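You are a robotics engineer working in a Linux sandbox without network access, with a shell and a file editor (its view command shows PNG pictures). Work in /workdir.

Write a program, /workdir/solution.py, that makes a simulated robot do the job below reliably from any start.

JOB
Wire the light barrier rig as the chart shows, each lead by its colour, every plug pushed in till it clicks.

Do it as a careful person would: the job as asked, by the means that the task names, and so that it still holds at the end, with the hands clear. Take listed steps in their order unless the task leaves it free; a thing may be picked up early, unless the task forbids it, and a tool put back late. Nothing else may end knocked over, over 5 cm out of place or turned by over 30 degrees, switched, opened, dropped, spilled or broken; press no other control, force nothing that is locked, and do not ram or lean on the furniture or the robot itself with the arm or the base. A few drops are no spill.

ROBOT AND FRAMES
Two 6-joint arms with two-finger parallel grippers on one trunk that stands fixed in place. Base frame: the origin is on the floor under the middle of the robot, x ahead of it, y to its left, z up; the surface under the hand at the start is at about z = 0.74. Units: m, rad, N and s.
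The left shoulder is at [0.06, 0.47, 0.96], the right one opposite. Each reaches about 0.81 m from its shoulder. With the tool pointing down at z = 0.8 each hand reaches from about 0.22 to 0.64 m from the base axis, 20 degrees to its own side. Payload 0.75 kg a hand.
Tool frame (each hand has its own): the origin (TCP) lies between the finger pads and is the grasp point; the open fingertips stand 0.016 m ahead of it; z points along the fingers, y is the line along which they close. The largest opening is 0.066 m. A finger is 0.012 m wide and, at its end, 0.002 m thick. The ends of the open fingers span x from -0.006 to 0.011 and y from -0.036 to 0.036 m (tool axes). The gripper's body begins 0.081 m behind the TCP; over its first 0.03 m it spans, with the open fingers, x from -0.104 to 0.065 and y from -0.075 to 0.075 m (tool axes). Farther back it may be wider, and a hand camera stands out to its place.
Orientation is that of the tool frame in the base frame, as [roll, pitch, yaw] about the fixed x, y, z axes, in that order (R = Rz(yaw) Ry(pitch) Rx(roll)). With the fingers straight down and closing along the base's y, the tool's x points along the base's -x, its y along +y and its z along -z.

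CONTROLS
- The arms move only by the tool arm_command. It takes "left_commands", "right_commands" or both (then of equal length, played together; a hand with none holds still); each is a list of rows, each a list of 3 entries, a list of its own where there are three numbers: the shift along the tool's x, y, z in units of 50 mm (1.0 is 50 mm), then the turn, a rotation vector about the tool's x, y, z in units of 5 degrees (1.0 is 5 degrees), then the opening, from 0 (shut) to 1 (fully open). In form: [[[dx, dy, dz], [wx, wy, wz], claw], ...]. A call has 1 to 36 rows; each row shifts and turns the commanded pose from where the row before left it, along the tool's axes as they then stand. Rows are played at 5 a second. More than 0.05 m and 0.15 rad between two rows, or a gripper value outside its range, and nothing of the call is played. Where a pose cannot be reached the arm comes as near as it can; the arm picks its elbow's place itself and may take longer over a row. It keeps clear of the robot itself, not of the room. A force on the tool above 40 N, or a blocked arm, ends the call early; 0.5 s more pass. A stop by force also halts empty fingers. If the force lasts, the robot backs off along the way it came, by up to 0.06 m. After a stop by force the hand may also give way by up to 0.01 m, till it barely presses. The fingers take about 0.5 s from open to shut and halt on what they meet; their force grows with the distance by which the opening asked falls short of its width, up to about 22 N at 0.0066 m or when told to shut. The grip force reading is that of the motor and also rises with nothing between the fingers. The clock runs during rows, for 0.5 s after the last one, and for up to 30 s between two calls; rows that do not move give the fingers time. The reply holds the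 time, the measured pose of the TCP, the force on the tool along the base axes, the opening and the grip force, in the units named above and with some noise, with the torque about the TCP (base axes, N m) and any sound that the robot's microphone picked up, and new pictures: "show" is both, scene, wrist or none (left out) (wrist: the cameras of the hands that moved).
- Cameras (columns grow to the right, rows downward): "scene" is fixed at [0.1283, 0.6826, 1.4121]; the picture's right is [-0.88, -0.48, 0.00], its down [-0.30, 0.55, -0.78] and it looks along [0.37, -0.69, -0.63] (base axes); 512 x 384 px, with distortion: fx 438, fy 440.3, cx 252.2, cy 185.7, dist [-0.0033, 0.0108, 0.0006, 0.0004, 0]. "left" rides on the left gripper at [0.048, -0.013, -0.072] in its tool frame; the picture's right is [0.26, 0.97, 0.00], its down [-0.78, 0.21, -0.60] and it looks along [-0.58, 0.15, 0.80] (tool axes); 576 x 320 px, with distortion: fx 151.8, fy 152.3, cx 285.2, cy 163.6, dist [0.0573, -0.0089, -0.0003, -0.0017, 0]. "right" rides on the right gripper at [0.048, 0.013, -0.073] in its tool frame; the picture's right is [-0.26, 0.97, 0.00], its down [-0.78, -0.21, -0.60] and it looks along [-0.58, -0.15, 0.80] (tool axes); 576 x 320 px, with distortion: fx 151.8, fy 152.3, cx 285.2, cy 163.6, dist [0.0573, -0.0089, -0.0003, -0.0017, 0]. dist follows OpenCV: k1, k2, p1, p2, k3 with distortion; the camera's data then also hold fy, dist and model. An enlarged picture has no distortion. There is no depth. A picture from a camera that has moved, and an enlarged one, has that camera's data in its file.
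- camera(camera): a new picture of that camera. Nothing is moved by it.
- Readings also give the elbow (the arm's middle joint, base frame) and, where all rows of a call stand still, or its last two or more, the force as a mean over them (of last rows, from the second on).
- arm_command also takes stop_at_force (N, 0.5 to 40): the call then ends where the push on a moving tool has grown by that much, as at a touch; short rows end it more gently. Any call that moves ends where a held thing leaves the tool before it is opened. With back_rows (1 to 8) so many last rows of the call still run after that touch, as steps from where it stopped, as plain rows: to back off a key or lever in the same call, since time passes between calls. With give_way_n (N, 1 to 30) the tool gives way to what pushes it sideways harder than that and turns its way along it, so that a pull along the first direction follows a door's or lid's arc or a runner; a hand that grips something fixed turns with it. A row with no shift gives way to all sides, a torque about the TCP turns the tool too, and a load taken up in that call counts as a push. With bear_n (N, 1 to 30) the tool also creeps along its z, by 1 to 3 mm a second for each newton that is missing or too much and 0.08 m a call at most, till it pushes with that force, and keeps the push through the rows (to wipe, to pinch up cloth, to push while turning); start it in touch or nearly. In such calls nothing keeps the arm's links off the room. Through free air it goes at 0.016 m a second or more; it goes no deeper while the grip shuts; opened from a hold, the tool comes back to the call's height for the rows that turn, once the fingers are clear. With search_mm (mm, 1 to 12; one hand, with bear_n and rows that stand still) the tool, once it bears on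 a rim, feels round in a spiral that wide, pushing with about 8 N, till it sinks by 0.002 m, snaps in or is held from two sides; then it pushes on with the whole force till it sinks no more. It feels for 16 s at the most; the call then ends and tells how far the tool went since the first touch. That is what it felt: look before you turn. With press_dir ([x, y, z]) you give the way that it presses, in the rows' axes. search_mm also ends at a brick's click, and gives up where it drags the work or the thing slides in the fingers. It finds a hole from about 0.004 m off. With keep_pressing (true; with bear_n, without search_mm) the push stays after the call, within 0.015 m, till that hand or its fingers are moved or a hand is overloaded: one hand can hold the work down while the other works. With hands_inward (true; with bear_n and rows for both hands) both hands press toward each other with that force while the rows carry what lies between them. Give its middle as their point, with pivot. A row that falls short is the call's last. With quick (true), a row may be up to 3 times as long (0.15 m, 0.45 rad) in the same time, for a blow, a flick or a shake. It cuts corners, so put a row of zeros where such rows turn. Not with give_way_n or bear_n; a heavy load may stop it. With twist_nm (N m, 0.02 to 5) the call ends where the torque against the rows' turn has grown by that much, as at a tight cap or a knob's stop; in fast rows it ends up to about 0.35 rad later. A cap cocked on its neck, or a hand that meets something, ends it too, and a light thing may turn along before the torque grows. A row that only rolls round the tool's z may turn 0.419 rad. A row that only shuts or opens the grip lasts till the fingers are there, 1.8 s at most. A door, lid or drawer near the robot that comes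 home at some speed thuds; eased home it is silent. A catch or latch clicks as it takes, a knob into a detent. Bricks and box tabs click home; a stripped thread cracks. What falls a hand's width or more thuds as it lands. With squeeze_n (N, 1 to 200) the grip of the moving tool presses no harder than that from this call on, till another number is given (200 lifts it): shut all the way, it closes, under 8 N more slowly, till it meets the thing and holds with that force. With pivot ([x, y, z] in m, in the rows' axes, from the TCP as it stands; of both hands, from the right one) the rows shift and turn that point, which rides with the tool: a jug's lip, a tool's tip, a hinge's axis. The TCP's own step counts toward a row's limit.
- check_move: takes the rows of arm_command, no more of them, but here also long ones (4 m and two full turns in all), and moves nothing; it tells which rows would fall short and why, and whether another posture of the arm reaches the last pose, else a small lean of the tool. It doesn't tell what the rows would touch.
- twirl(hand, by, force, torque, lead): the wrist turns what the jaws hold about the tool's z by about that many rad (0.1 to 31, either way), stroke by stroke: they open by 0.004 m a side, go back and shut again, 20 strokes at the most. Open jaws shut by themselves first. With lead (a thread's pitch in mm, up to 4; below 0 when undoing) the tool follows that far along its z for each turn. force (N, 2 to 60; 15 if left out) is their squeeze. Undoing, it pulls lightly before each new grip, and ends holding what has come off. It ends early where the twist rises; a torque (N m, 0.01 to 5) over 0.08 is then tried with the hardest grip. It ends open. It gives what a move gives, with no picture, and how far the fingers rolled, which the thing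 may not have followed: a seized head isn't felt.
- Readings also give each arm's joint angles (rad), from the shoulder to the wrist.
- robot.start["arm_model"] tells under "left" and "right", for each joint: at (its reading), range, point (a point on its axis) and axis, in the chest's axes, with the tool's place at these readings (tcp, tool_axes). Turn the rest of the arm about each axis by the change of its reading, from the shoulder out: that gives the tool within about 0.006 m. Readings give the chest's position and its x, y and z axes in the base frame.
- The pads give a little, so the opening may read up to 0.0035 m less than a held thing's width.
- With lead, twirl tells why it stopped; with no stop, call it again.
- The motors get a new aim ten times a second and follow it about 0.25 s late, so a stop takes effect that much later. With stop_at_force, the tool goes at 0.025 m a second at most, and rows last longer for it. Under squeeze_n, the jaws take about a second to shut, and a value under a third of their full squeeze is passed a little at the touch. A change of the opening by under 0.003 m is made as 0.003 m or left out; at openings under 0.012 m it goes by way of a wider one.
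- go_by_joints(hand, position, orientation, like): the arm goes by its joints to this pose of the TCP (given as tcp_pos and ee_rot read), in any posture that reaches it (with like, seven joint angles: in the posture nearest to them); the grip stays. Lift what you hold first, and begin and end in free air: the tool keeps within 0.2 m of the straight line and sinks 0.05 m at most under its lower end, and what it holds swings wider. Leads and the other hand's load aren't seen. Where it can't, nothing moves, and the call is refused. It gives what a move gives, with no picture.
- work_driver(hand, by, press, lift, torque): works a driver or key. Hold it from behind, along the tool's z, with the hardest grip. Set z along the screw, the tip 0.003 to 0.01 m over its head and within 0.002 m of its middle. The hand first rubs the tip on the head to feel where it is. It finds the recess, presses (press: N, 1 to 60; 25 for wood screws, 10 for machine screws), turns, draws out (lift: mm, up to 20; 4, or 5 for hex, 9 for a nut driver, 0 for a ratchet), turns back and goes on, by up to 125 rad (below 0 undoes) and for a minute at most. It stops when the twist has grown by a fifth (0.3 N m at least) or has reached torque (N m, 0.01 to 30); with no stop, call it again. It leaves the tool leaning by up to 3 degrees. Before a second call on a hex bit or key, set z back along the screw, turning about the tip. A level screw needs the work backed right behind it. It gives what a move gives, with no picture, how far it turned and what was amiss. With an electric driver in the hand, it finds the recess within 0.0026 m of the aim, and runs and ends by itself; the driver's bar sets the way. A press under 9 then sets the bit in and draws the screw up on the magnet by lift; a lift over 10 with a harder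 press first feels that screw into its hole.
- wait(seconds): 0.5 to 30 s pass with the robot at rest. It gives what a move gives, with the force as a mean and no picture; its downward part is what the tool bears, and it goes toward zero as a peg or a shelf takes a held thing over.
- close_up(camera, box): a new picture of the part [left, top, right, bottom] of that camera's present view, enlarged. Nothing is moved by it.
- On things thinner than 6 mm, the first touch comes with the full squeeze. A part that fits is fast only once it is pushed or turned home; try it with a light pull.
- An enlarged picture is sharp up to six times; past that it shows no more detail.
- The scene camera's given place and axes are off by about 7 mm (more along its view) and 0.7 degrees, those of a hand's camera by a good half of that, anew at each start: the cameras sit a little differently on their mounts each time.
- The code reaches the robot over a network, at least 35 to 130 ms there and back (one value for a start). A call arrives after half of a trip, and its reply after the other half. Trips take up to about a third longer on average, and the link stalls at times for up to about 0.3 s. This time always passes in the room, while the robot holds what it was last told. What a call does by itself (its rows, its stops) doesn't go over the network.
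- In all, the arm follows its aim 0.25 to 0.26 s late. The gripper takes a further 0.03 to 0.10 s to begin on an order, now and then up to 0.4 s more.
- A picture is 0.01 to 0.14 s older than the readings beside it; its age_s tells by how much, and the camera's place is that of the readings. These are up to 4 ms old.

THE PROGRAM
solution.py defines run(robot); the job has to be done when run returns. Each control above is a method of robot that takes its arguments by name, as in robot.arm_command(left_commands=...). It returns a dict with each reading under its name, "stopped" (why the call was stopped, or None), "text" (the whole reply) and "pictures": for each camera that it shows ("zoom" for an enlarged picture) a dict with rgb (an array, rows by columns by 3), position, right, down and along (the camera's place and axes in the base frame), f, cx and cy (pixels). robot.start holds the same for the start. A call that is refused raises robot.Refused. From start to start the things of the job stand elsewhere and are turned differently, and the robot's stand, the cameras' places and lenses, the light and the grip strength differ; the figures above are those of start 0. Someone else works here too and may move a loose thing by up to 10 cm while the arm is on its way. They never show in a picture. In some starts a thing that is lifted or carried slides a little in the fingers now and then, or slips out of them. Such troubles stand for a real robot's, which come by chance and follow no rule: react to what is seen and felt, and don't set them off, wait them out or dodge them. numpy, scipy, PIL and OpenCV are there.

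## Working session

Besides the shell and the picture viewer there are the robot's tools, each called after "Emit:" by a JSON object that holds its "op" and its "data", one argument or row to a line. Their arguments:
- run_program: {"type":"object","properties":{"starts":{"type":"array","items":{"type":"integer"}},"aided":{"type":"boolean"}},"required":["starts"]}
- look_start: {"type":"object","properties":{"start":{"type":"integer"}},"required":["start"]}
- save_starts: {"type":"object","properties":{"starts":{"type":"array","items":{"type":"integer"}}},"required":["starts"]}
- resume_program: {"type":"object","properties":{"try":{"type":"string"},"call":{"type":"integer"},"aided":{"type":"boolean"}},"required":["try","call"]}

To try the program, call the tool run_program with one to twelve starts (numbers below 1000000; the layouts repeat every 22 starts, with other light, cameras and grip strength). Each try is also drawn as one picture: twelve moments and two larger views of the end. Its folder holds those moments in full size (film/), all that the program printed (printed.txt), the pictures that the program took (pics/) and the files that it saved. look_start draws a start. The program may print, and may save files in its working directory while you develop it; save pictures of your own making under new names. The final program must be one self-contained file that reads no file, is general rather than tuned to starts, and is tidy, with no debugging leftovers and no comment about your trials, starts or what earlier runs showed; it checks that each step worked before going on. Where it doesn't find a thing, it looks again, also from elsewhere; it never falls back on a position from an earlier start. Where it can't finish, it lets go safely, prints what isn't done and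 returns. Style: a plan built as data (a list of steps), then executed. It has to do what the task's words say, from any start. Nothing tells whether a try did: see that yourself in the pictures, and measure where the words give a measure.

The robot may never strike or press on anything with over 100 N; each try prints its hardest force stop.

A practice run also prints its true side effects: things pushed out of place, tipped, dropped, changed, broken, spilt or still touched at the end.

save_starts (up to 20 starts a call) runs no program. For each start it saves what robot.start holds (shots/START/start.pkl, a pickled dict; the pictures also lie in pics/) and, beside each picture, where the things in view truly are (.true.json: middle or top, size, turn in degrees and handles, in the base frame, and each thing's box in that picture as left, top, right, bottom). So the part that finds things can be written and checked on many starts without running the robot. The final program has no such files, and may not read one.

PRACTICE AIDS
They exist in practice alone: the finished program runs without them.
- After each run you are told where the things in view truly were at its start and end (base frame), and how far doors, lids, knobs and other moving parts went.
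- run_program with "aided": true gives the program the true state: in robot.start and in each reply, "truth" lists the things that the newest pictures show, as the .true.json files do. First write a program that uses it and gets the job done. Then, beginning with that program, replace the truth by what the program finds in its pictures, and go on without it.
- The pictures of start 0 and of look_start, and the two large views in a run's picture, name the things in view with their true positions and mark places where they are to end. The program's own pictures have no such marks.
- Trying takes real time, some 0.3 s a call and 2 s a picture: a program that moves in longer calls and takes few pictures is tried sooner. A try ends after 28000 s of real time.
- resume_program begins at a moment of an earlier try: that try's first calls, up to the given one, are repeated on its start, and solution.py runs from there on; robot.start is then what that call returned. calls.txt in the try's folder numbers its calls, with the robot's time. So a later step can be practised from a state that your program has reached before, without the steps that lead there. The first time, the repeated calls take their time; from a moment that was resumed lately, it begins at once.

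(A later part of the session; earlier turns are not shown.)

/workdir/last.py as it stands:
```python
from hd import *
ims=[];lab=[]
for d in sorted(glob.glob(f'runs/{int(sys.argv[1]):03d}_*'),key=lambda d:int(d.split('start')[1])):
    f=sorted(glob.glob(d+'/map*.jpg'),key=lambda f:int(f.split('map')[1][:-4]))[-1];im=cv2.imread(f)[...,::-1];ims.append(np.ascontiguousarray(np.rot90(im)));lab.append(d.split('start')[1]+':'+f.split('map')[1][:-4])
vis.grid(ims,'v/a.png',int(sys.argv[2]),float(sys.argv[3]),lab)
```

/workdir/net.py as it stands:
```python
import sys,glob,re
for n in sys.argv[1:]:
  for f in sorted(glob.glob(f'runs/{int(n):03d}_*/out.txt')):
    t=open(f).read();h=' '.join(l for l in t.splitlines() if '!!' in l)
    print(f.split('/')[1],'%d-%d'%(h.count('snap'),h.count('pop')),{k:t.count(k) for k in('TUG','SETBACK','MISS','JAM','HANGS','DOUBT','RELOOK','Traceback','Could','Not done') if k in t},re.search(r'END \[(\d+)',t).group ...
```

Emit:
{"op": "run_program", "data": {
  "starts": [110,111,112,113,114,115,116,117,118,119,120,121]
}}

```text
start 110: the program ran to its end; ended at 619 s after 521 calls; force stops 0; side effects: none; picture: runs/040_start110/film.png
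truly, at the start (base frame, m): yellow lead middle [0.324, 0.309, 0.743]; yellow plug middle [0.316, 0.149, 0.747], turned 178.0 degrees; yellow plug middle [0.362, 0.153, 0.747], turned 16.0 degrees; orange lead middle [0.36, -0.143, 0.748]; orange plug middle [0.373, 0.012, 0.747], turned 164.0 degrees; orange plug middle [0.418, 0.004, 0.747], turned -6.0 degrees; black lead middle [0.468, 0.329, 0.743]; black plug middle [0.477, 0.17, 0.747], turned 180.0 degrees; black plug middle [0.522, 0.179, 0.747], turned -176.0 degrees; purple lead middle [0.415, -0.232, 0.743]; purple plug middle [0.32, -0.104, 0.747], turned -158.0 degrees; purple plug middle [0.36, -0.082, 0.747], turned 36.0 degrees; wiring chart middle [0.739, 0.058, 0.873], turned -88.0 degrees
truly, at the end (base frame, m): yellow lead middle [0.408, 0.178, 0.754]; yellow plug middle [0.545, 0.034, 0.775], turned 98.0 degrees; yellow plug middle [0.545, 0.325, 0.776], turned 87.0 degrees; orange lead middle [0.393, 0.156, 0.756]; orange plug middle [0.545, 0.206, 0.776], turned -94.0 degrees; orange plug middle [0.545, 0.082, 0.775], turned 83.0 degrees; black lead middle [0.391, -0.102, 0.757]; black plug middle [0.545, -0.183, 0.776], turned -93.0 degrees; black plug middle [0.544, -0.061, 0.776], turned -73.0 degrees; purple lead middle [0.506, -0.194, 0.75]; purple plug middle [0.545, -0.305, 0.776], turned -95.0 degrees; purple plug middle [0.545, -0.014, 0.775], turned 87.0 degrees

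start 111: the program ran to its end; ended at 614 s after 521 calls; force stops 0; side effects: none; picture: runs/040_start111/film.png
truly, at the start (base frame, m): yellow lead middle [0.246, 0.322, 0.743]; yellow plug middle [0.285, 0.167, 0.747], turned -163.0 degrees; yellow plug middle [0.327, 0.185, 0.747], turned 32.0 degrees; orange lead middle [0.357, -0.259, 0.744]; orange plug middle [0.425, -0.113, 0.748], turned 164.0 degrees; orange plug middle [0.452, -0.135, 0.748], turned -35.0 degrees; black lead middle [0.432, 0.205, 0.743]; black plug middle [0.437, 0.045, 0.747], turned 179.0 degrees; black plug middle [0.482, 0.053, 0.747], turned -178.0 degrees; purple lead middle [0.363, -0.114, 0.743]; purple plug middle [0.274, 0.019, 0.747], turned -160.0 degrees; purple plug middle [0.316, 0.039, 0.747], turned -155.0 degrees
truly, at the end (base frame, m): yellow lead middle [0.358, 0.181, 0.754]; yellow plug middle [0.495, 0.034, 0.775], turned -95.0 degrees; yellow plug middle [0.495, 0.325, 0.777], turned 78.0 degrees; orange lead middle [0.344, 0.163, 0.755]; orange plug middle [0.495, 0.205, 0.776], turned 90.0 degrees; orange plug middle [0.495, 0.082, 0.776], turned -79.0 degrees; black lead middle [0.341, -0.109, 0.756]; black plug middle [0.495, -0.185, 0.776], turned -95.0 degrees; black plug middle [0.495, -0.062, 0.776], turned 92.0 degrees; purple lead middle [0.392, -0.158, 0.758]; purple plug middle [0.495, -0.014, 0.776], turned 78.0 degrees; purple plug middle [0.495, -0.303, 0.776], turned 87.0 degrees

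start 112: the program ran to its end; ended at 911 s after 823 calls; force stops 1, the hardest at 40 N; side effects: none; picture: runs/040_start112/film.png
truly, at the start (base frame, m): yellow lead middle [0.274, 0.247, 0.743]; yellow plug middle [0.266, 0.087, 0.747], turned 178.0 degrees; yellow plug middle [0.312, 0.091, 0.747], turned 15.0 degrees; orange lead middle [0.311, -0.272, 0.745]; orange plug middle [0.38, -0.125, 0.747], turned -33.0 degrees; orange plug middle [0.417, -0.154, 0.747], turned -35.0 degrees; black lead middle [0.339, 0.178, 0.743]; black plug middle [0.369, 0.019, 0.747], turned -161.0 degrees; black plug middle [0.405, 0.048, 0.747], turned -145.0 degrees; purple lead middle [0.298, -0.263, 0.744]; purple plug middle [0.276, -0.099, 0.747], turned 12.0 degrees; purple plug middle [0.317, -0.111, 0.747], turned 6.0 degrees; wiring chart middle [0.68, 0.01, 0.873], turned -89.0 degrees
truly, at the end (base frame, m): yellow lead middle [0.362, 0.173, 0.754]; yellow plug middle [0.495, 0.034, 0.776], turned 89.0 degrees; yellow plug middle [0.494, 0.326, 0.777], turned -37.0 degrees; orange lead middle [0.454, 0.139, 0.759]; orange plug middle [0.493, 0.207, 0.776], turned 87.0 degrees; orange plug middle [0.495, 0.082, 0.776], turned -90.0 degrees; black lead middle [0.353, -0.077, 0.754]; black plug middle [0.495, -0.184, 0.776], turned 94.0 degrees; black plug middle [0.495, -0.061, 0.776], turned 85.0 degrees; purple lead middle [0.381, -0.108, 0.756]; purple plug middle [0.495, -0.013, 0.776], turned 81.0 degrees; purple plug middle [0.495, -0.305, 0.774], turned 68.0 degrees

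start 113: the program ran to its end; ended at 845 s after 734 calls; force stops 0; side effects: none; picture: runs/040_start113/film.png
truly, at the start (base frame, m): yellow lead middle [0.274, 0.339, 0.743]; yellow plug middle [0.211, 0.192, 0.747], turned 157.0 degrees; yellow plug middle [0.255, 0.18, 0.747], turned -5.0 degrees; orange lead middle [0.41, -0.189, 0.743]; orange plug middle [0.32, -0.063, 0.747], turned -150.0 degrees; orange plug middle [0.357, -0.038, 0.747], turned 38.0 degrees; black lead middle [0.428, 0.305, 0.743]; black plug middle [0.359, 0.166, 0.747], turned 139.0 degrees; black plug middle [0.399, 0.145, 0.747], turned 150.0 degrees; purple lead middle [0.28, -0.297, 0.743]; purple plug middle [0.196, -0.162, 0.747], turned -164.0 degrees; purple plug middle [0.237, -0.143, 0.747], turned 32.0 degrees; wiring chart middle [0.668, -0.07, 0.873], turned -90.0 degrees
truly, at the end (base frame, m): yellow lead middle [0.332, 0.18, 0.755]; yellow plug middle [0.444, 0.325, 0.776], turned 87.0 degrees; yellow plug middle [0.445, 0.034, 0.776], turned 101.0 degrees; orange lead middle [0.293, 0.149, 0.753]; orange plug middle [0.445, 0.205, 0.776], turned 85.0 degrees; orange plug middle [0.445, 0.082, 0.776], turned 92.0 degrees; black lead middle [0.291, -0.119, 0.759]; black plug middle [0.445, -0.185, 0.776], turned 91.0 degrees; black plug middle [0.445, -0.062, 0.776], turned 84.0 degrees; purple lead middle [0.327, -0.14, 0.764]; purple plug middle [0.445, -0.014, 0.776], turned -89.0 degrees; purple plug middle [0.444, -0.303, 0.776], turned 85.0 degrees

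start 114: the program ran to its end; ended at 714 s after 597 calls; force stops 0; side effects: none; picture: runs/040_start114/film.png
truly, at the start (base frame, m): yellow lead middle [0.235, 0.14, 0.743]; yellow plug middle [0.258, -0.018, 0.747], turned -167.0 degrees; yellow plug middle [0.302, -0.005, 0.747], turned -174.0 degrees; orange lead middle [0.363, -0.254, 0.743]; orange plug middle [0.384, -0.093, 0.747], turned 146.0 degrees; orange plug middle [0.424, -0.116, 0.747], turned -26.0 degrees; black lead middle [0.365, 0.153, 0.743]; black plug middle [0.385, -0.006, 0.747], turned -176.0 degrees; black plug middle [0.429, 0.006, 0.747], turned -172.0 degrees; purple lead middle [0.307, -0.447, 0.743]; purple plug middle [0.275, -0.29, 0.747], turned 174.0 degrees; purple plug middle [0.321, -0.288, 0.747], turned 10.0 degrees; wiring chart middle [0.723, -0.13, 0.873], turned -88.0 degrees
truly, at the end (base frame, m): yellow lead middle [0.461, 0.104, 0.755]; yellow plug middle [0.495, -0.066, 0.776], turned -93.0 degrees; yellow plug middle [0.494, 0.225, 0.776], turned -90.0 degrees; orange lead middle [0.343, 0.027, 0.754]; orange plug middle [0.495, 0.105, 0.776], turned -85.0 degrees; orange plug middle [0.495, -0.018, 0.776], turned 88.0 degrees; black lead middle [0.341, -0.231, 0.756]; black plug middle [0.495, -0.285, 0.777], turned -86.0 degrees; black plug middle [0.496, -0.162, 0.776], turned 87.0 degrees; purple lead middle [0.358, -0.259, 0.755]; purple plug middle [0.496, -0.405, 0.776], turned 18.0 degrees

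start 115: the program ran to its end; ended at 827 s after 728 calls; force stops 2, the hardest at 40 N; side effects: none; picture: runs/040_start115/film.png
truly, at the start (base frame, m): yellow lead middle [0.296, 0.335, 0.744]; yellow plug middle [0.324, 0.178, 0.747], turned -167.0 degrees; yellow plug middle [0.368, 0.192, 0.747], turned 140.0 degrees; orange lead middle [0.402, -0.197, 0.743]; orange plug middle [0.446, -0.043, 0.747], turned 146.0 degrees; orange plug middle [0.487, -0.062, 0.747], turned 143.0 degrees; black lead middle [0.353, 0.224, 0.743]; black plug middle [0.377, 0.065, 0.747], turned 180.0 degrees; black plug middle [0.421, 0.079, 0.747], turned -174.0 degrees; purple lead middle [0.367, -0.316, 0.744]; purple plug middle [0.318, -0.163, 0.747], turned 150.0 degrees; purple plug middle [0.365, -0.157, 0.747], turned 13.0 degrees
truly, at the end (base frame, m): yellow lead middle [0.408, 0.177, 0.757]; yellow plug middle [0.544, 0.325, 0.776], turned -90.0 degrees; yellow plug middle [0.545, 0.034, 0.776], turned 77.0 degrees; orange lead middle [0.394, 0.14, 0.766]; orange plug middle [0.545, 0.082, 0.776], turned -90.0 degrees; orange plug middle [0.545, 0.205, 0.775], turned -88.0 degrees; black lead middle [0.397, -0.116, 0.766]; black plug middle [0.545, -0.062, 0.776], turned -90.0 degrees; black plug middle [0.545, -0.185, 0.776], turned -89.0 degrees; purple lead middle [0.408, -0.159, 0.755]; purple plug middle [0.545, -0.015, 0.776], turned 94.0 degrees; purple plug middle [0.545, -0.305, 0.776], turned -94.0 degrees

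start 116: the program ran to its end; ended at 606 s after 516 calls; force stops 0; side effects: none; picture: runs/040_start116/film.png
truly, at the start (base frame, m): yellow lead middle [0.358, 0.191, 0.743]; yellow plug middle [0.3, 0.043, 0.747], turned 163.0 degrees; yellow plug middle [0.344, 0.031, 0.747], turned 0.0 degrees; orange lead middle [0.357, -0.286, 0.744]; orange plug middle [0.442, -0.151, 0.747], turned -32.0 degrees; orange plug middle [0.469, -0.175, 0.747], turned 6.0 degrees; black lead middle [0.399, 0.26, 0.744]; black plug middle [0.421, 0.1, 0.747], turned 10.0 degrees; black plug middle [0.449, 0.112, 0.747], turned 12.0 degrees; purple lead middle [0.33, -0.235, 0.745]; purple plug middle [0.299, -0.077, 0.747], turned -179.0 degrees; purple plug middle [0.345, -0.077, 0.747], turned 142.0 degrees
truly, at the end (base frame, m): yellow lead middle [0.472, 0.228, 0.763]; yellow plug middle [0.545, 0.035, 0.776], turned 91.0 degrees; yellow plug middle [0.545, 0.325, 0.776], turned 90.0 degrees; orange lead middle [0.392, 0.141, 0.754]; orange plug middle [0.545, 0.205, 0.776], turned -89.0 degrees; orange plug middle [0.545, 0.082, 0.775], turned 78.0 degrees; black lead middle [0.391, -0.116, 0.756]; black plug middle [0.546, -0.185, 0.776], turned -90.0 degrees; black plug middle [0.545, -0.062, 0.776], turned -92.0 degrees; purple lead middle [0.408, -0.158, 0.753]; purple plug middle [0.545, -0.014, 0.775], turned 87.0 degrees; purple plug middle [0.545, -0.305, 0.776], turned 96.0 degrees

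start 117: the program ran to its end; ended at 683 s after 564 calls; force stops 1, the hardest at 40 N; side effects: none; picture: runs/040_start117/film.png
truly, at the start (base frame, m): yellow lead middle [0.46, 0.163, 0.743]; yellow plug middle [0.362, 0.043, 0.747], turned 149.0 degrees; yellow plug middle [0.397, 0.011, 0.747], turned -27.0 degrees; orange lead middle [0.507, -0.243, 0.743]; orange plug middle [0.445, -0.101, 0.747], turned -160.0 degrees; orange plug middle [0.486, -0.082, 0.747], turned 28.0 degrees; black lead middle [0.526, 0.303, 0.744]; black plug middle [0.47, 0.156, 0.748], turned -16.0 degrees; black plug middle [0.514, 0.142, 0.747], turned 159.0 degrees; purple lead middle [0.295, -0.255, 0.743]; purple plug middle [0.333, -0.1, 0.747], turned 151.0 degrees; purple plug middle [0.376, -0.117, 0.747], turned -15.0 degrees
truly, at the end (base frame, m): yellow lead middle [0.408, 0.18, 0.754]; yellow plug middle [0.545, 0.034, 0.776], turned 92.0 degrees; yellow plug middle [0.545, 0.325, 0.777], turned 84.0 degrees; orange lead middle [0.393, 0.161, 0.754]; orange plug middle [0.544, 0.204, 0.776], turned 91.0 degrees; orange plug middle [0.545, 0.082, 0.776], turned 75.0 degrees; black lead middle [0.391, -0.123, 0.765]; black plug middle [0.545, -0.185, 0.777], turned -75.0 degrees; black plug middle [0.545, -0.062, 0.776], turned 83.0 degrees; purple lead middle [0.408, -0.157, 0.755]; purple plug middle [0.545, -0.013, 0.777], turned 96.0 degrees; purple plug middle [0.545, -0.305, 0.776], turned 84.0 degrees

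start 118: the program ran to its end; ended at 665 s after 572 calls; force stops 0; side effects: none; picture: runs/040_start118/film.png
truly, at the start (base frame, m): yellow lead middle [0.277, 0.315, 0.743]; yellow plug middle [0.276, 0.155, 0.747], turned -179.0 degrees; yellow plug middle [0.322, 0.162, 0.747], turned 29.0 degrees; orange lead middle [0.444, -0.22, 0.743]; orange plug middle [0.427, -0.061, 0.747], turned 173.0 degrees; orange plug middle [0.473, -0.063, 0.747], turned 9.0 degrees; black lead middle [0.411, 0.415, 0.743]; black plug middle [0.481, 0.271, 0.747], turned -157.0 degrees; black plug middle [0.519, 0.297, 0.747], turned -154.0 degrees; purple lead middle [0.387, -0.079, 0.743]; purple plug middle [0.42, 0.062, 0.747], turned 176.0 degrees; purple plug middle [0.465, 0.062, 0.747], turned 6.0 degrees
truly, at the end (base frame, m): yellow lead middle [0.484, 0.284, 0.754]; yellow plug middle [0.545, 0.134, 0.776], turned -96.0 degrees; yellow plug middle [0.545, 0.425, 0.775], turned -103.0 degrees; orange lead middle [0.4, 0.248, 0.755]; orange plug middle [0.545, 0.182, 0.776], turned -58.0 degrees; orange plug middle [0.545, 0.305, 0.777], turned -96.0 degrees; black lead middle [0.391, -0.014, 0.755]; black plug middle [0.545, -0.084, 0.776], turned -92.0 degrees; black plug middle [0.545, 0.038, 0.776], turned 95.0 degrees; purple lead middle [0.415, -0.042, 0.754]; purple plug middle [0.545, 0.086, 0.776], turned -43.0 degrees; purple plug middle [0.544, -0.206, 0.775], turned 83.0 degrees

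start 119: the program ran to its end; ended at 687 s after 582 calls; force stops 0; side effects: none; picture: runs/040_start119/film.png
truly, at the start (base frame, m): yellow lead middle [0.275, 0.315, 0.742]; yellow plug middle [0.324, 0.163, 0.747], turned -155.0 degrees; yellow plug middle [0.365, 0.184, 0.747], turned -155.0 degrees; orange lead middle [0.49, -0.333, 0.743]; orange plug middle [0.441, -0.181, 0.747], turned -178.0 degrees; orange plug middle [0.486, -0.173, 0.747], turned 18.0 degrees; black lead middle [0.5, 0.198, 0.743]; black plug middle [0.415, 0.068, 0.747], turned 133.0 degrees; black plug middle [0.453, 0.043, 0.747], turned 144.0 degrees; purple lead middle [0.393, -0.348, 0.743]; purple plug middle [0.329, -0.201, 0.747], turned -172.0 degrees; purple plug middle [0.373, -0.189, 0.747], turned 23.0 degrees
truly, at the end (base frame, m): yellow lead middle [0.407, 0.179, 0.753]; yellow plug middle [0.545, 0.034, 0.775], turned 98.0 degrees; yellow plug middle [0.544, 0.325, 0.775], turned -146.0 degrees; orange lead middle [0.393, 0.144, 0.756]; orange plug middle [0.545, 0.205, 0.776], turned -90.0 degrees; orange plug middle [0.545, 0.082, 0.776], turned -86.0 degrees; black lead middle [0.392, -0.136, 0.755]; black plug middle [0.545, -0.185, 0.774], turned -117.0 degrees; black plug middle [0.545, -0.062, 0.776], turned -93.0 degrees; purple lead middle [0.409, -0.158, 0.757]; purple plug middle [0.545, -0.014, 0.775], turned 88.0 degrees; purple plug middle [0.545, -0.305, 0.777], turned 97.0 degrees

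start 120: the program ran to its end; ended at 700 s after 616 calls; force stops 0; side effects: none; picture: runs/040_start120/film.png
truly, at the start (base frame, m): yellow lead middle [0.241, 0.26, 0.744]; yellow plug middle [0.272, 0.094, 0.747], turned 6.0 degrees; orange lead middle [0.433, -0.325, 0.743]; orange plug middle [0.407, -0.167, 0.747], turned 174.0 degrees; orange plug middle [0.453, -0.166, 0.747], turned 9.0 degrees; black lead middle [0.263, 0.238, 0.748]; black plug middle [0.315, 0.096, 0.747], turned -163.0 degrees; black plug middle [0.353, 0.102, 0.747], turned -146.0 degrees; purple lead middle [0.291, -0.253, 0.743]; purple plug middle [0.244, -0.1, 0.747], turned -179.0 degrees; purple plug middle [0.289, -0.093, 0.747], turned 17.0 degrees; wiring chart middle [0.688, -0.088, 0.873], turned -86.0 degrees
truly, at the end (base frame, m): yellow lead middle [0.358, 0.177, 0.761]; yellow plug middle [0.495, 0.325, 0.776], turned 94.0 degrees; yellow plug middle [0.495, 0.034, 0.776], turned 90.0 degrees; orange lead middle [0.407, 0.057, 0.77]; orange plug middle [0.495, 0.205, 0.776], turned -92.0 degrees; orange plug middle [0.495, 0.082, 0.776], turned -91.0 degrees; black lead middle [0.382, -0.055, 0.762]; black plug middle [0.495, -0.185, 0.776], turned 92.0 degrees; black plug middle [0.495, -0.062, 0.776], turned -87.0 degrees; purple lead middle [0.361, -0.141, 0.757]; purple plug middle [0.494, -0.014, 0.775], turned 22.0 degrees; purple plug middle [0.495, -0.304, 0.776], turned -91.0 degrees

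start 121: the program ran to its end; ended at 645 s after 547 calls; force stops 0; side effects: none; picture: runs/040_start121/film.png
truly, at the start (base frame, m): yellow lead middle [0.399, 0.167, 0.743]; yellow plug middle [0.324, 0.026, 0.747], turned 153.0 degrees; yellow plug middle [0.368, 0.011, 0.747], turned -10.0 degrees; orange lead middle [0.498, -0.343, 0.743]; orange plug middle [0.458, -0.189, 0.747], turned 179.0 degrees; orange plug middle [0.504, -0.184, 0.747], turned 14.0 degrees; black lead middle [0.51, 0.295, 0.743]; black plug middle [0.47, 0.14, 0.747], turned 162.0 degrees; black plug middle [0.515, 0.135, 0.747], turned 166.0 degrees; purple lead middle [0.295, -0.237, 0.743]; purple plug middle [0.299, -0.077, 0.747], turned 163.0 degrees; purple plug middle [0.344, -0.085, 0.747], turned -2.0 degrees
truly, at the end (base frame, m): yellow lead middle [0.467, 0.213, 0.76]; yellow plug middle [0.545, 0.034, 0.776], turned 93.0 degrees; yellow plug middle [0.545, 0.325, 0.776], turned 91.0 degrees; orange lead middle [0.391, 0.149, 0.753]; orange plug middle [0.545, 0.205, 0.776], turned -85.0 degrees; orange plug middle [0.545, 0.082, 0.775], turned 83.0 degrees; black lead middle [0.39, -0.119, 0.755]; black plug middle [0.545, -0.185, 0.775], turned -93.0 degrees; black plug middle [0.545, -0.062, 0.776], turned -112.0 degrees; purple lead middle [0.415, -0.179, 0.757]; purple plug middle [0.545, -0.014, 0.776], turned 89.0 degrees; purple plug middle [0.545, -0.306, 0.777], turned 109.0 degrees
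```

```bash
cd /workdir; python net.py 40; python brief.py 40 | cut -c1-330
```

```text
040_start110 8-0 {'TUG': 1} 521
040_start111 8-0 {'TUG': 3} 521
040_start112 9-1 {'TUG': 6, 'SETBACK': 5, 'JAM': 2, 'HANGS': 2} 823
040_start113 8-0 {'TUG': 3, 'SETBACK': 1, 'JAM': 1, 'HANGS': 1} 734
040_start114 8-0 {'TUG': 1, 'MISS': 2} 597
040_start115 8-0 {'TUG': 5, 'SETBACK': 2} 728
040_start116 8-0 {} 516
040_start117 8-0 {'TUG': 2} 564
040_start118 8-0 {'TUG': 2} 572
040_start119 8-0 {'TUG': 2, 'SETBACK': 1} 582
040_start120 8-0 {'TUG': 2, 'SETBACK': 1} 616
040_start121 8-0 {} 547
== 040_start110  m90 SIDES [1, -1, 1, -1]
4p r: m99 R37 DRAW52 <snap>
7p r: m139 R40/20/8/0 c0.12 DRAW55 <snap>
6b r: m180 L31 lay(380,-90,-50) m204 R31 <snap>
5b r: m244 L31/20/-8/0 lay(395,30,25) m268 R31 <snap> 3y+
0y l: m346 L40 c0.16 <snap>
1o l: m385 R31 lay(395,75,50) m409 L31 <snap>
2o l: m449 TUG 70 0.00 R0/0/0/0 PULL [440 -75] [282  40] 0.05 DRAW114+ m472 L40 <snap> SEATED 8 END [521 t=619] real 1004 cpu 86
== 040_start111  m89 SIDES [1, -1, 1, -1] 4p+ 7p+
6b r: m176 L31 lay(380,-75,-25) m200 R31 DRAW46 <snap>
5b r: m240 TUG 70 0.00 R0/0/0/0 PULL [376 -56] [282 -78] 0.06 DRAW75 m262 R31 <snap> 3y+ 0y+
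1o l: m382 TUG 58 0.00 R0/0/26/0 PULL [ 230 -273] [249  94] 0.21 m404 L34 DRAW89+ <snap>
2o l: m446 TUG 70 0.00 R0/0/0/0 PULL [ 326 -111] [340  37] 0.05 DRAW114+ m469 L34 DRAW49 <snap> SEATED 8 END [521 t=614] real 984 cpu 85
== 040_start112  m91 SIDES [1, -1, 1, -1] 4p+ 7p+ 6b+ 5b+ 3y+
0y l: m297 !lead_not_where_seen[299]
0y l: m308 TUG 70 0.00 L0/0/0/0 PULL [417  60] [362 158] 0.02 DRAW75 m330 L31 <snap>
1o l: m368 TUG 70 0.00 R0/0/0/0 PULL [ 295 -155] [262  60] 0.11 DRAW40+ m391 R31 lay(410,30,0) m414 L31 <snap>
2o l: m454 R25/20/17/0 lay(395,15,-25) mat0.95 m478 TUG 28 0.00 L0/0/0/0 PULL [386 140] [418 257] 0.05 DRAW60 m501 L19/20/26/0 c0.22 DRAW67+ lay(425,75,-50) <40N> ![511]
2o l: m526 L34/20/17/0 c0.10 lay(395,-60,-50) m551 R25 lay(410,-90,-50) m575 R46 c0.10 DRAW88+ lay(410,120,50) m599 TUG 70 0.00 !lead_not_where_seen[602]
2o l: m611 NOROOM TUG 41 0.23 L0/0/0/0 PULL [334  37] [629 204 975] [441 437] 0.26 DRAW75 m636 L31 <snap> EMPTY 3 HANGS 7 JAM
3y l: m710 NOROOM TUG 70 0.00 !lead_not_where_seen[715]
3y l: m724 L78/-15/17/0 c0.09 DRAW114+ <BLOCKED> ![733] lay(395,90,-50) 3y+ HANGS 7 JAM SEATED 8 END [823 t=911] real 1430 cpu 111
== 040_start113  m87 SIDES [1, -1, 1, -1]
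4p r: m96 R78/0/35/0 c0.07 lay(335,-135,0) m120 R31 DRAW18 <snap>
7p r: m159 R16 lay(335,45,50) m182 R31 <snap>
6b r: m222 L31 lay(335,-135,-50) m247 R31 <snap>
5b r: m287 R43/20/8/0 lay(335,-120,0) m310 R31 <snap>
3y l: m348 L16/0/-35/0 c0.06 lay(365,90,-25) m373 L31 <snap>
0y l: m413 L78/0/0/0 lay(380,90,0) m436 L31 <snap>
1o l: m475 R72/0/0/0 DRAW74+ lay(335,60,50) m500 L31 DRAW40+ <snap>
2o l: m542 m552 TUG 70 0.00 R0/0/-8/0 PULL [263 -25] [ 264 -140] 0.14 DRAW0 m574 R31/42/17/0 lay(365,30,0) m597 TUG 17 0.00 R0/-15/0/0 c0.16 PULL [246 -14] [ 342 -140] 0.05 m620 TUG 70 0.00 R0/-15/0/0 PULL [259 -52] [245  94] 0.06 DRAW0 m642 R16/0/-8/0 lay(350,-15,-50) !does_not_come_to_lie_w[656]
2o l: m665 L40 <snap> HANGS 1 JAM SEATED 8 END [734 t=845] real 1302 cpu 121
== 040_start114  m90 SIDES [1, -1, 1, -1] 4p+
7p r: m139 R31 DRAW18 <snap>
6b r: m179 L31 lay(365,-90,-25) m203 R31 DRAW27 <snap>
5b r: m245 R28 MISS <snap>
3y r: m298 R78/0/-17/0 c0.05 lay(380,-60,-25) m321 R31 <snap>
0y l: m362 R31 DRAW46 lay(425,30,0) m386 L16/0/0/0 lay(380,120,0) m410 L28 <snap>
1o l: m449 R28/0/0/0 lay(365,45,50) m473 L28 MISS <snap>
2o r: m526 TUG 70 0.00 R0/0/0/0 PULL [394  -4] [302 -41] 0.03 DRAW75 m549 R31 <snap> SEATED 8 END [597 t=714] real 1052 cpu 94
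== 040_start115  m89 SIDES [1, -1, 1, -1] 4p+
7p r: m138 R37 DRAW52 <snap>
6b r: m180 L31 lay(395,-60,-50) m204 URGENT yellow 0.26 2 0.08
3y l: m213 TUG 15 0.00 !no_hand_get_yellow_lea[213]
3y l: m222 TUG 16 0.00 L0/-15/0/0 c0.11 PULL [263 165] [367 197] 0.03 m243 L84/0/0/0 DRAW99+ lay(410,120,-25) m267 L25 c0.05 <snap>
0y l: m305 TUG 70 0.00 L0/0/0/0 PULL [340 158] [342 219] 0.05 DRAW55+ m327 L16 c0.14 lay(440,75,-25) m350 NOROOM TUG 70 0.00 L0/0/0/0 c0.05 PULL [383 121] [362  59] 0.02 DRAW114+ m374 L16 c0.07 lay(410,105,-25) m397 L31 <snap>
6b r: m436 L84/0/0/0 c0.09 <40N> ![444]
6b r: m458 R84/20/26/0 c0.07 DRAW99 lay(425,-15,25) m485 R31 DRAW46 <snap>
5b r: m526 L25 lay(425,15,25) m550 R31 <snap>
1o l: m589 R72/0/0/0 c0.05 DRAW127+ lay(395,75,50) m613 L28 <snap>
2o l: m653 TUG 70 0.00 R0/0/0/0 PULL [390 -28] [282  58] 0.11 DRAW75 m676 L31 DRAW46 <40N> SEATED 8 END [728 t=827] real 1306 cpu 141
== 040_start116  m86 SIDES [1, -1, 1, -1] 4p+ 7p+
6b r: m174 L31 lay(395,-60,-50) m198 R31 <snap>
5b r: m237 L25 lay(425,75,50) m261 R31 <snap> 3y+
0y l: m338 L31 DRAW46 <snap>
1o l: m379 R19 c0.06 lay(425,30,0) m403 L31 <snap>
2o l: m442 R16 lay(425,30,0) m466 L31 DRAW46 <snap> SEATED 8 END [516 t=606] real 944 cpu 85
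== 040_start117  m86 SIDES [1, -1, 1, -1]
4p r: m95 R31 <40N> 7p+
6b r: m174 L72 DRAW127+ lay(380,-75,-50) m200 R31 <snap>
5b r: m239 L31/20/-8/0 lay(395,15,25) m263 R31 <snap> 3y+
0y l: m342 TUG 70 0.00 L0/0/-8/0 PULL [485  70] [343 101] 0.03 DRAW75 m364 L31 <snap>
1o l: m404 R31 lay(395,75,50) m428 L31 DRAW58+ <snap>
2o l: m469 TUG 70 0.00 R0/0/0/0 PULL [393 -26] [ 341 -142] 0.11 DRAW99+ m492 R40/0/0/0 lay(410,-30,-50) m515 L25 <snap> SEATED 8 END [564 t=683] real 1037 cpu 92
== 040_start118  m86 SIDES [1, -1, 1, -1]
4p l: m95 L19/20/-8/0 lay(395,105,50) m119 L31 <snap>
7p r: m158 R31/42/17/0 DRAW46 lay(395,-30,50) m184 R31 DRAW46 <snap>
6b r: m223 L31 lay(410,-45,-25) m247 R31 DRAW86+ <snap> 5b+
3y l: m326 L72/0/0/0 c0.06 lay(425,105,-25) m349 L31 <snap>
0y l: m390 L40 DRAW55 <snap>
1o l: m431 NOROOM TUG 67 0.00 R0/0/-8/0 PULL [ 469 -121] [296  62] 0.02 DRAW70+ m456 L31 <snap>
2o l: m498 TUG 70 0.00 L0/0/0/0 PULL [348  78] [282 257] 0.16 DRAW75 m520 L25 <snap> SEATED 8 END [572 t=665] real 1070 cpu 101
== 040_start119  m90 SIDES [1, -1, 1, -1] 4p+
7p r: m138 R40 c0.14 DRAW55 <snap>
6b r: m179 L31 lay(395,-60,-50) m204 R31 <snap>
5b r: m245 R72/0/0/0 lay(395,0,50) m268 R28 <snap>
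3y l: m307 L40 <snap>
0y l: m346 m356 TUG 70 0.00 L0/0/0/0 c0.08 PULL [270 287] [419 262] 0.03 DRAW75 m379 L28 <snap>
1o l: m418 R46 DRAW61 lay(410,75,50) m444 L25 DRAW80+ !does_not_sit_right_in_[456] lay(470,135,0) 1o+
2o l: m510 TUG 70 0.00 R0/0/0/0 PULL [426 -23] [282  18] 0.06 DRAW75 m533 L25 <snap> SEATED 8 END [582 t=686] real 1033 cpu 94
== 040_start120  m87 SIDES [1, -1, 1, -1] 4p+
7p r: m135 m145 TUG 35 0.28 L0 PULL [220 -11] [ 547  -10 1000] [405 198] 0.30 DRAW75 m170 R28 <snap>
6b r: m211 L31 lay(365,-45,-25) m235 R31 <snap>
5b r: m276 URGENT yellow 0.22 2 0.10
3y l: m285 R72/-15/0/0 lay(365,15,-25) m308 L40 DRAW55 <snap>
0y l: m350 L34 DRAW49 <snap>
5b r: m391 TUG 68 0.00 R0/0/0/0 PULL [404 -14] [321 -57] 0.03 DRAW75 m414 R31 !does_not_sit_right_in_[424] lay(440,-90,25) 5b+
1o l: m477 R72/0/0/0 DRAW74+ lay(380,60,50) m501 L31 <snap>
2o l: m542 L16/20/17/0 c0.06 lay(335,90,50) m565 L31 <snap> SEATED 8 END [616 t=700] real 1195 cpu 104
== 040_start121  m87 SIDES [1, -1, 1, -1] 4p+
7p r: m134 R37 DRAW52 <snap>
6b r: m175 L31 lay(380,-60,-25) m200 R31 <snap>
5b r: m240 L31 lay(410,-45,0) mat0.94 m264 R16/0/0/0 c0.09 lay(455,-75,50) m288 R34 <snap> 3y+
0y l: m368 L31 DRAW46 <snap>
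1o l: m408 R72/0/0/0 DRAW127+ lay(395,75,50) m433 L31 <snap>
2o l: m474 R16 lay(425,30,0) m498 L37 <snap> SEATED 8 END [547 t=645] real 993 cpu 92
```

```bash
cd /workdir && grep -n "inspect 1\|inspect 7" runs/040_start112/out.txt; awk '/^SOCKET 1/,/^SOCKET 2/' runs/040_start112/out.txt | tail -20 | cut -c1-150; grep "inspect 4" runs/040_start114/out.txt; ls runs/040_start114/film | tail -3; python last.py 40 4 0.75
```

```text
64:  inspect 7 [10.  -0.3  1.2] [169 t=164]
219:  inspect 1 [ 9.  -0.   0.5] [445 t=461]
320:  inspect 1 [ 9.3 -0.4  0.9] [669 t=742]
327:  inspect 7 [ 5.2 -0.5  1.4] [682 t=760]
340:  inspect 7 [ 7.8 -0.4  2.1] [701 t=776]
387:  inspect 1 [ 8.1 -0.5  0.7] [787 t=873]
394:  inspect 7 [ 8.2 -0.2  1.7] [802 t=891]
407:  inspect 7 [ 9.7 -0.5  1.7] [821 t=907]
   down 12 [-3.7 -0.6 12.1]   down 4 [-2.4  0.5  2.6]   down 0 [-0.   0.3  0.2]
  opening 13.6 32.9
  held [ 0.5  0.3 -1.3 -1.   0.1] sup 0.95 like 1.49 truth None [425 t=446]
  ring [0.  0.2 0.2] score 0.71 unexpl 0.04 blur 1.0
     at -15.0 [-15.    0.3  -0.5] [-0.2  0.1  0. ] [-11.    7.6   1.7]
     at -9.0 [-8.9 -0.9  0.1] [-0.2  0.1 -0.2] [-10.3   8.2   2.4]
     at -4.0 [-4.8 -0.4 -0.2] [-0.  -0.1  0.2] [-10.    7.8   2. ]
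     at  1.5 [ 1.  -0.1 -0.3] [ 0.1 -0.   0.3] [-11.5   8.6   3.1]
     F  2 [ 1.8 -0.3 -0.1] [ 0.1  0.1 -0.1] [-13.8   7.8   2.1]
     F  4 [ 2.5 -0.1 -0.4] [ 0.1  0.2 -0.3] [-15.3   7.3   3.7]
     F  6 [ 3.  -0.1 -0.3] [ 0.   0.  -0.1] [-12.    2.6   3.2]
     F  8 [ 3.2  0.  -0.3] [ 0.1  0.  -0.2] [-12.2   3.9   3. ]
     F 10 [ 5.  -0.3 -0.1] [-0.2 -0.1 -0.2] [-13.    2.9   2.4]
     F 12 [ 6.3 -0.4 -0.3] [-0.5 -0.5  0.1] [-16.    2.4   4.2]
     F 14 [ 6.8 -0.4 -0.3] [-0.5 -0.6  0. ] [-22.4   5.6   3.7]
     F 16 [ 7.4 -0.5 -0.2] [-0.7 -0.6  0.2] [-17.6   0.5   3.6]
   !! 440 None snap 
     F 18 [10.1 -0.5 -0.3] [-0.8 -1.  -0.3] [-19.9   2.9   0.1]
  inspect 1 [ 9.  -0.   0.5] [445 t=461]
SOCKET 2 orange left 20.0 0.0 [445 t=461]
  inspect 4 [ 9.5 -0.4  0.4] [130 t=142]
  inspect 4 [ 9.5 -0.6  0.4] [589 t=702]
09_442s.png
10_582s.png
11_714s.png
```

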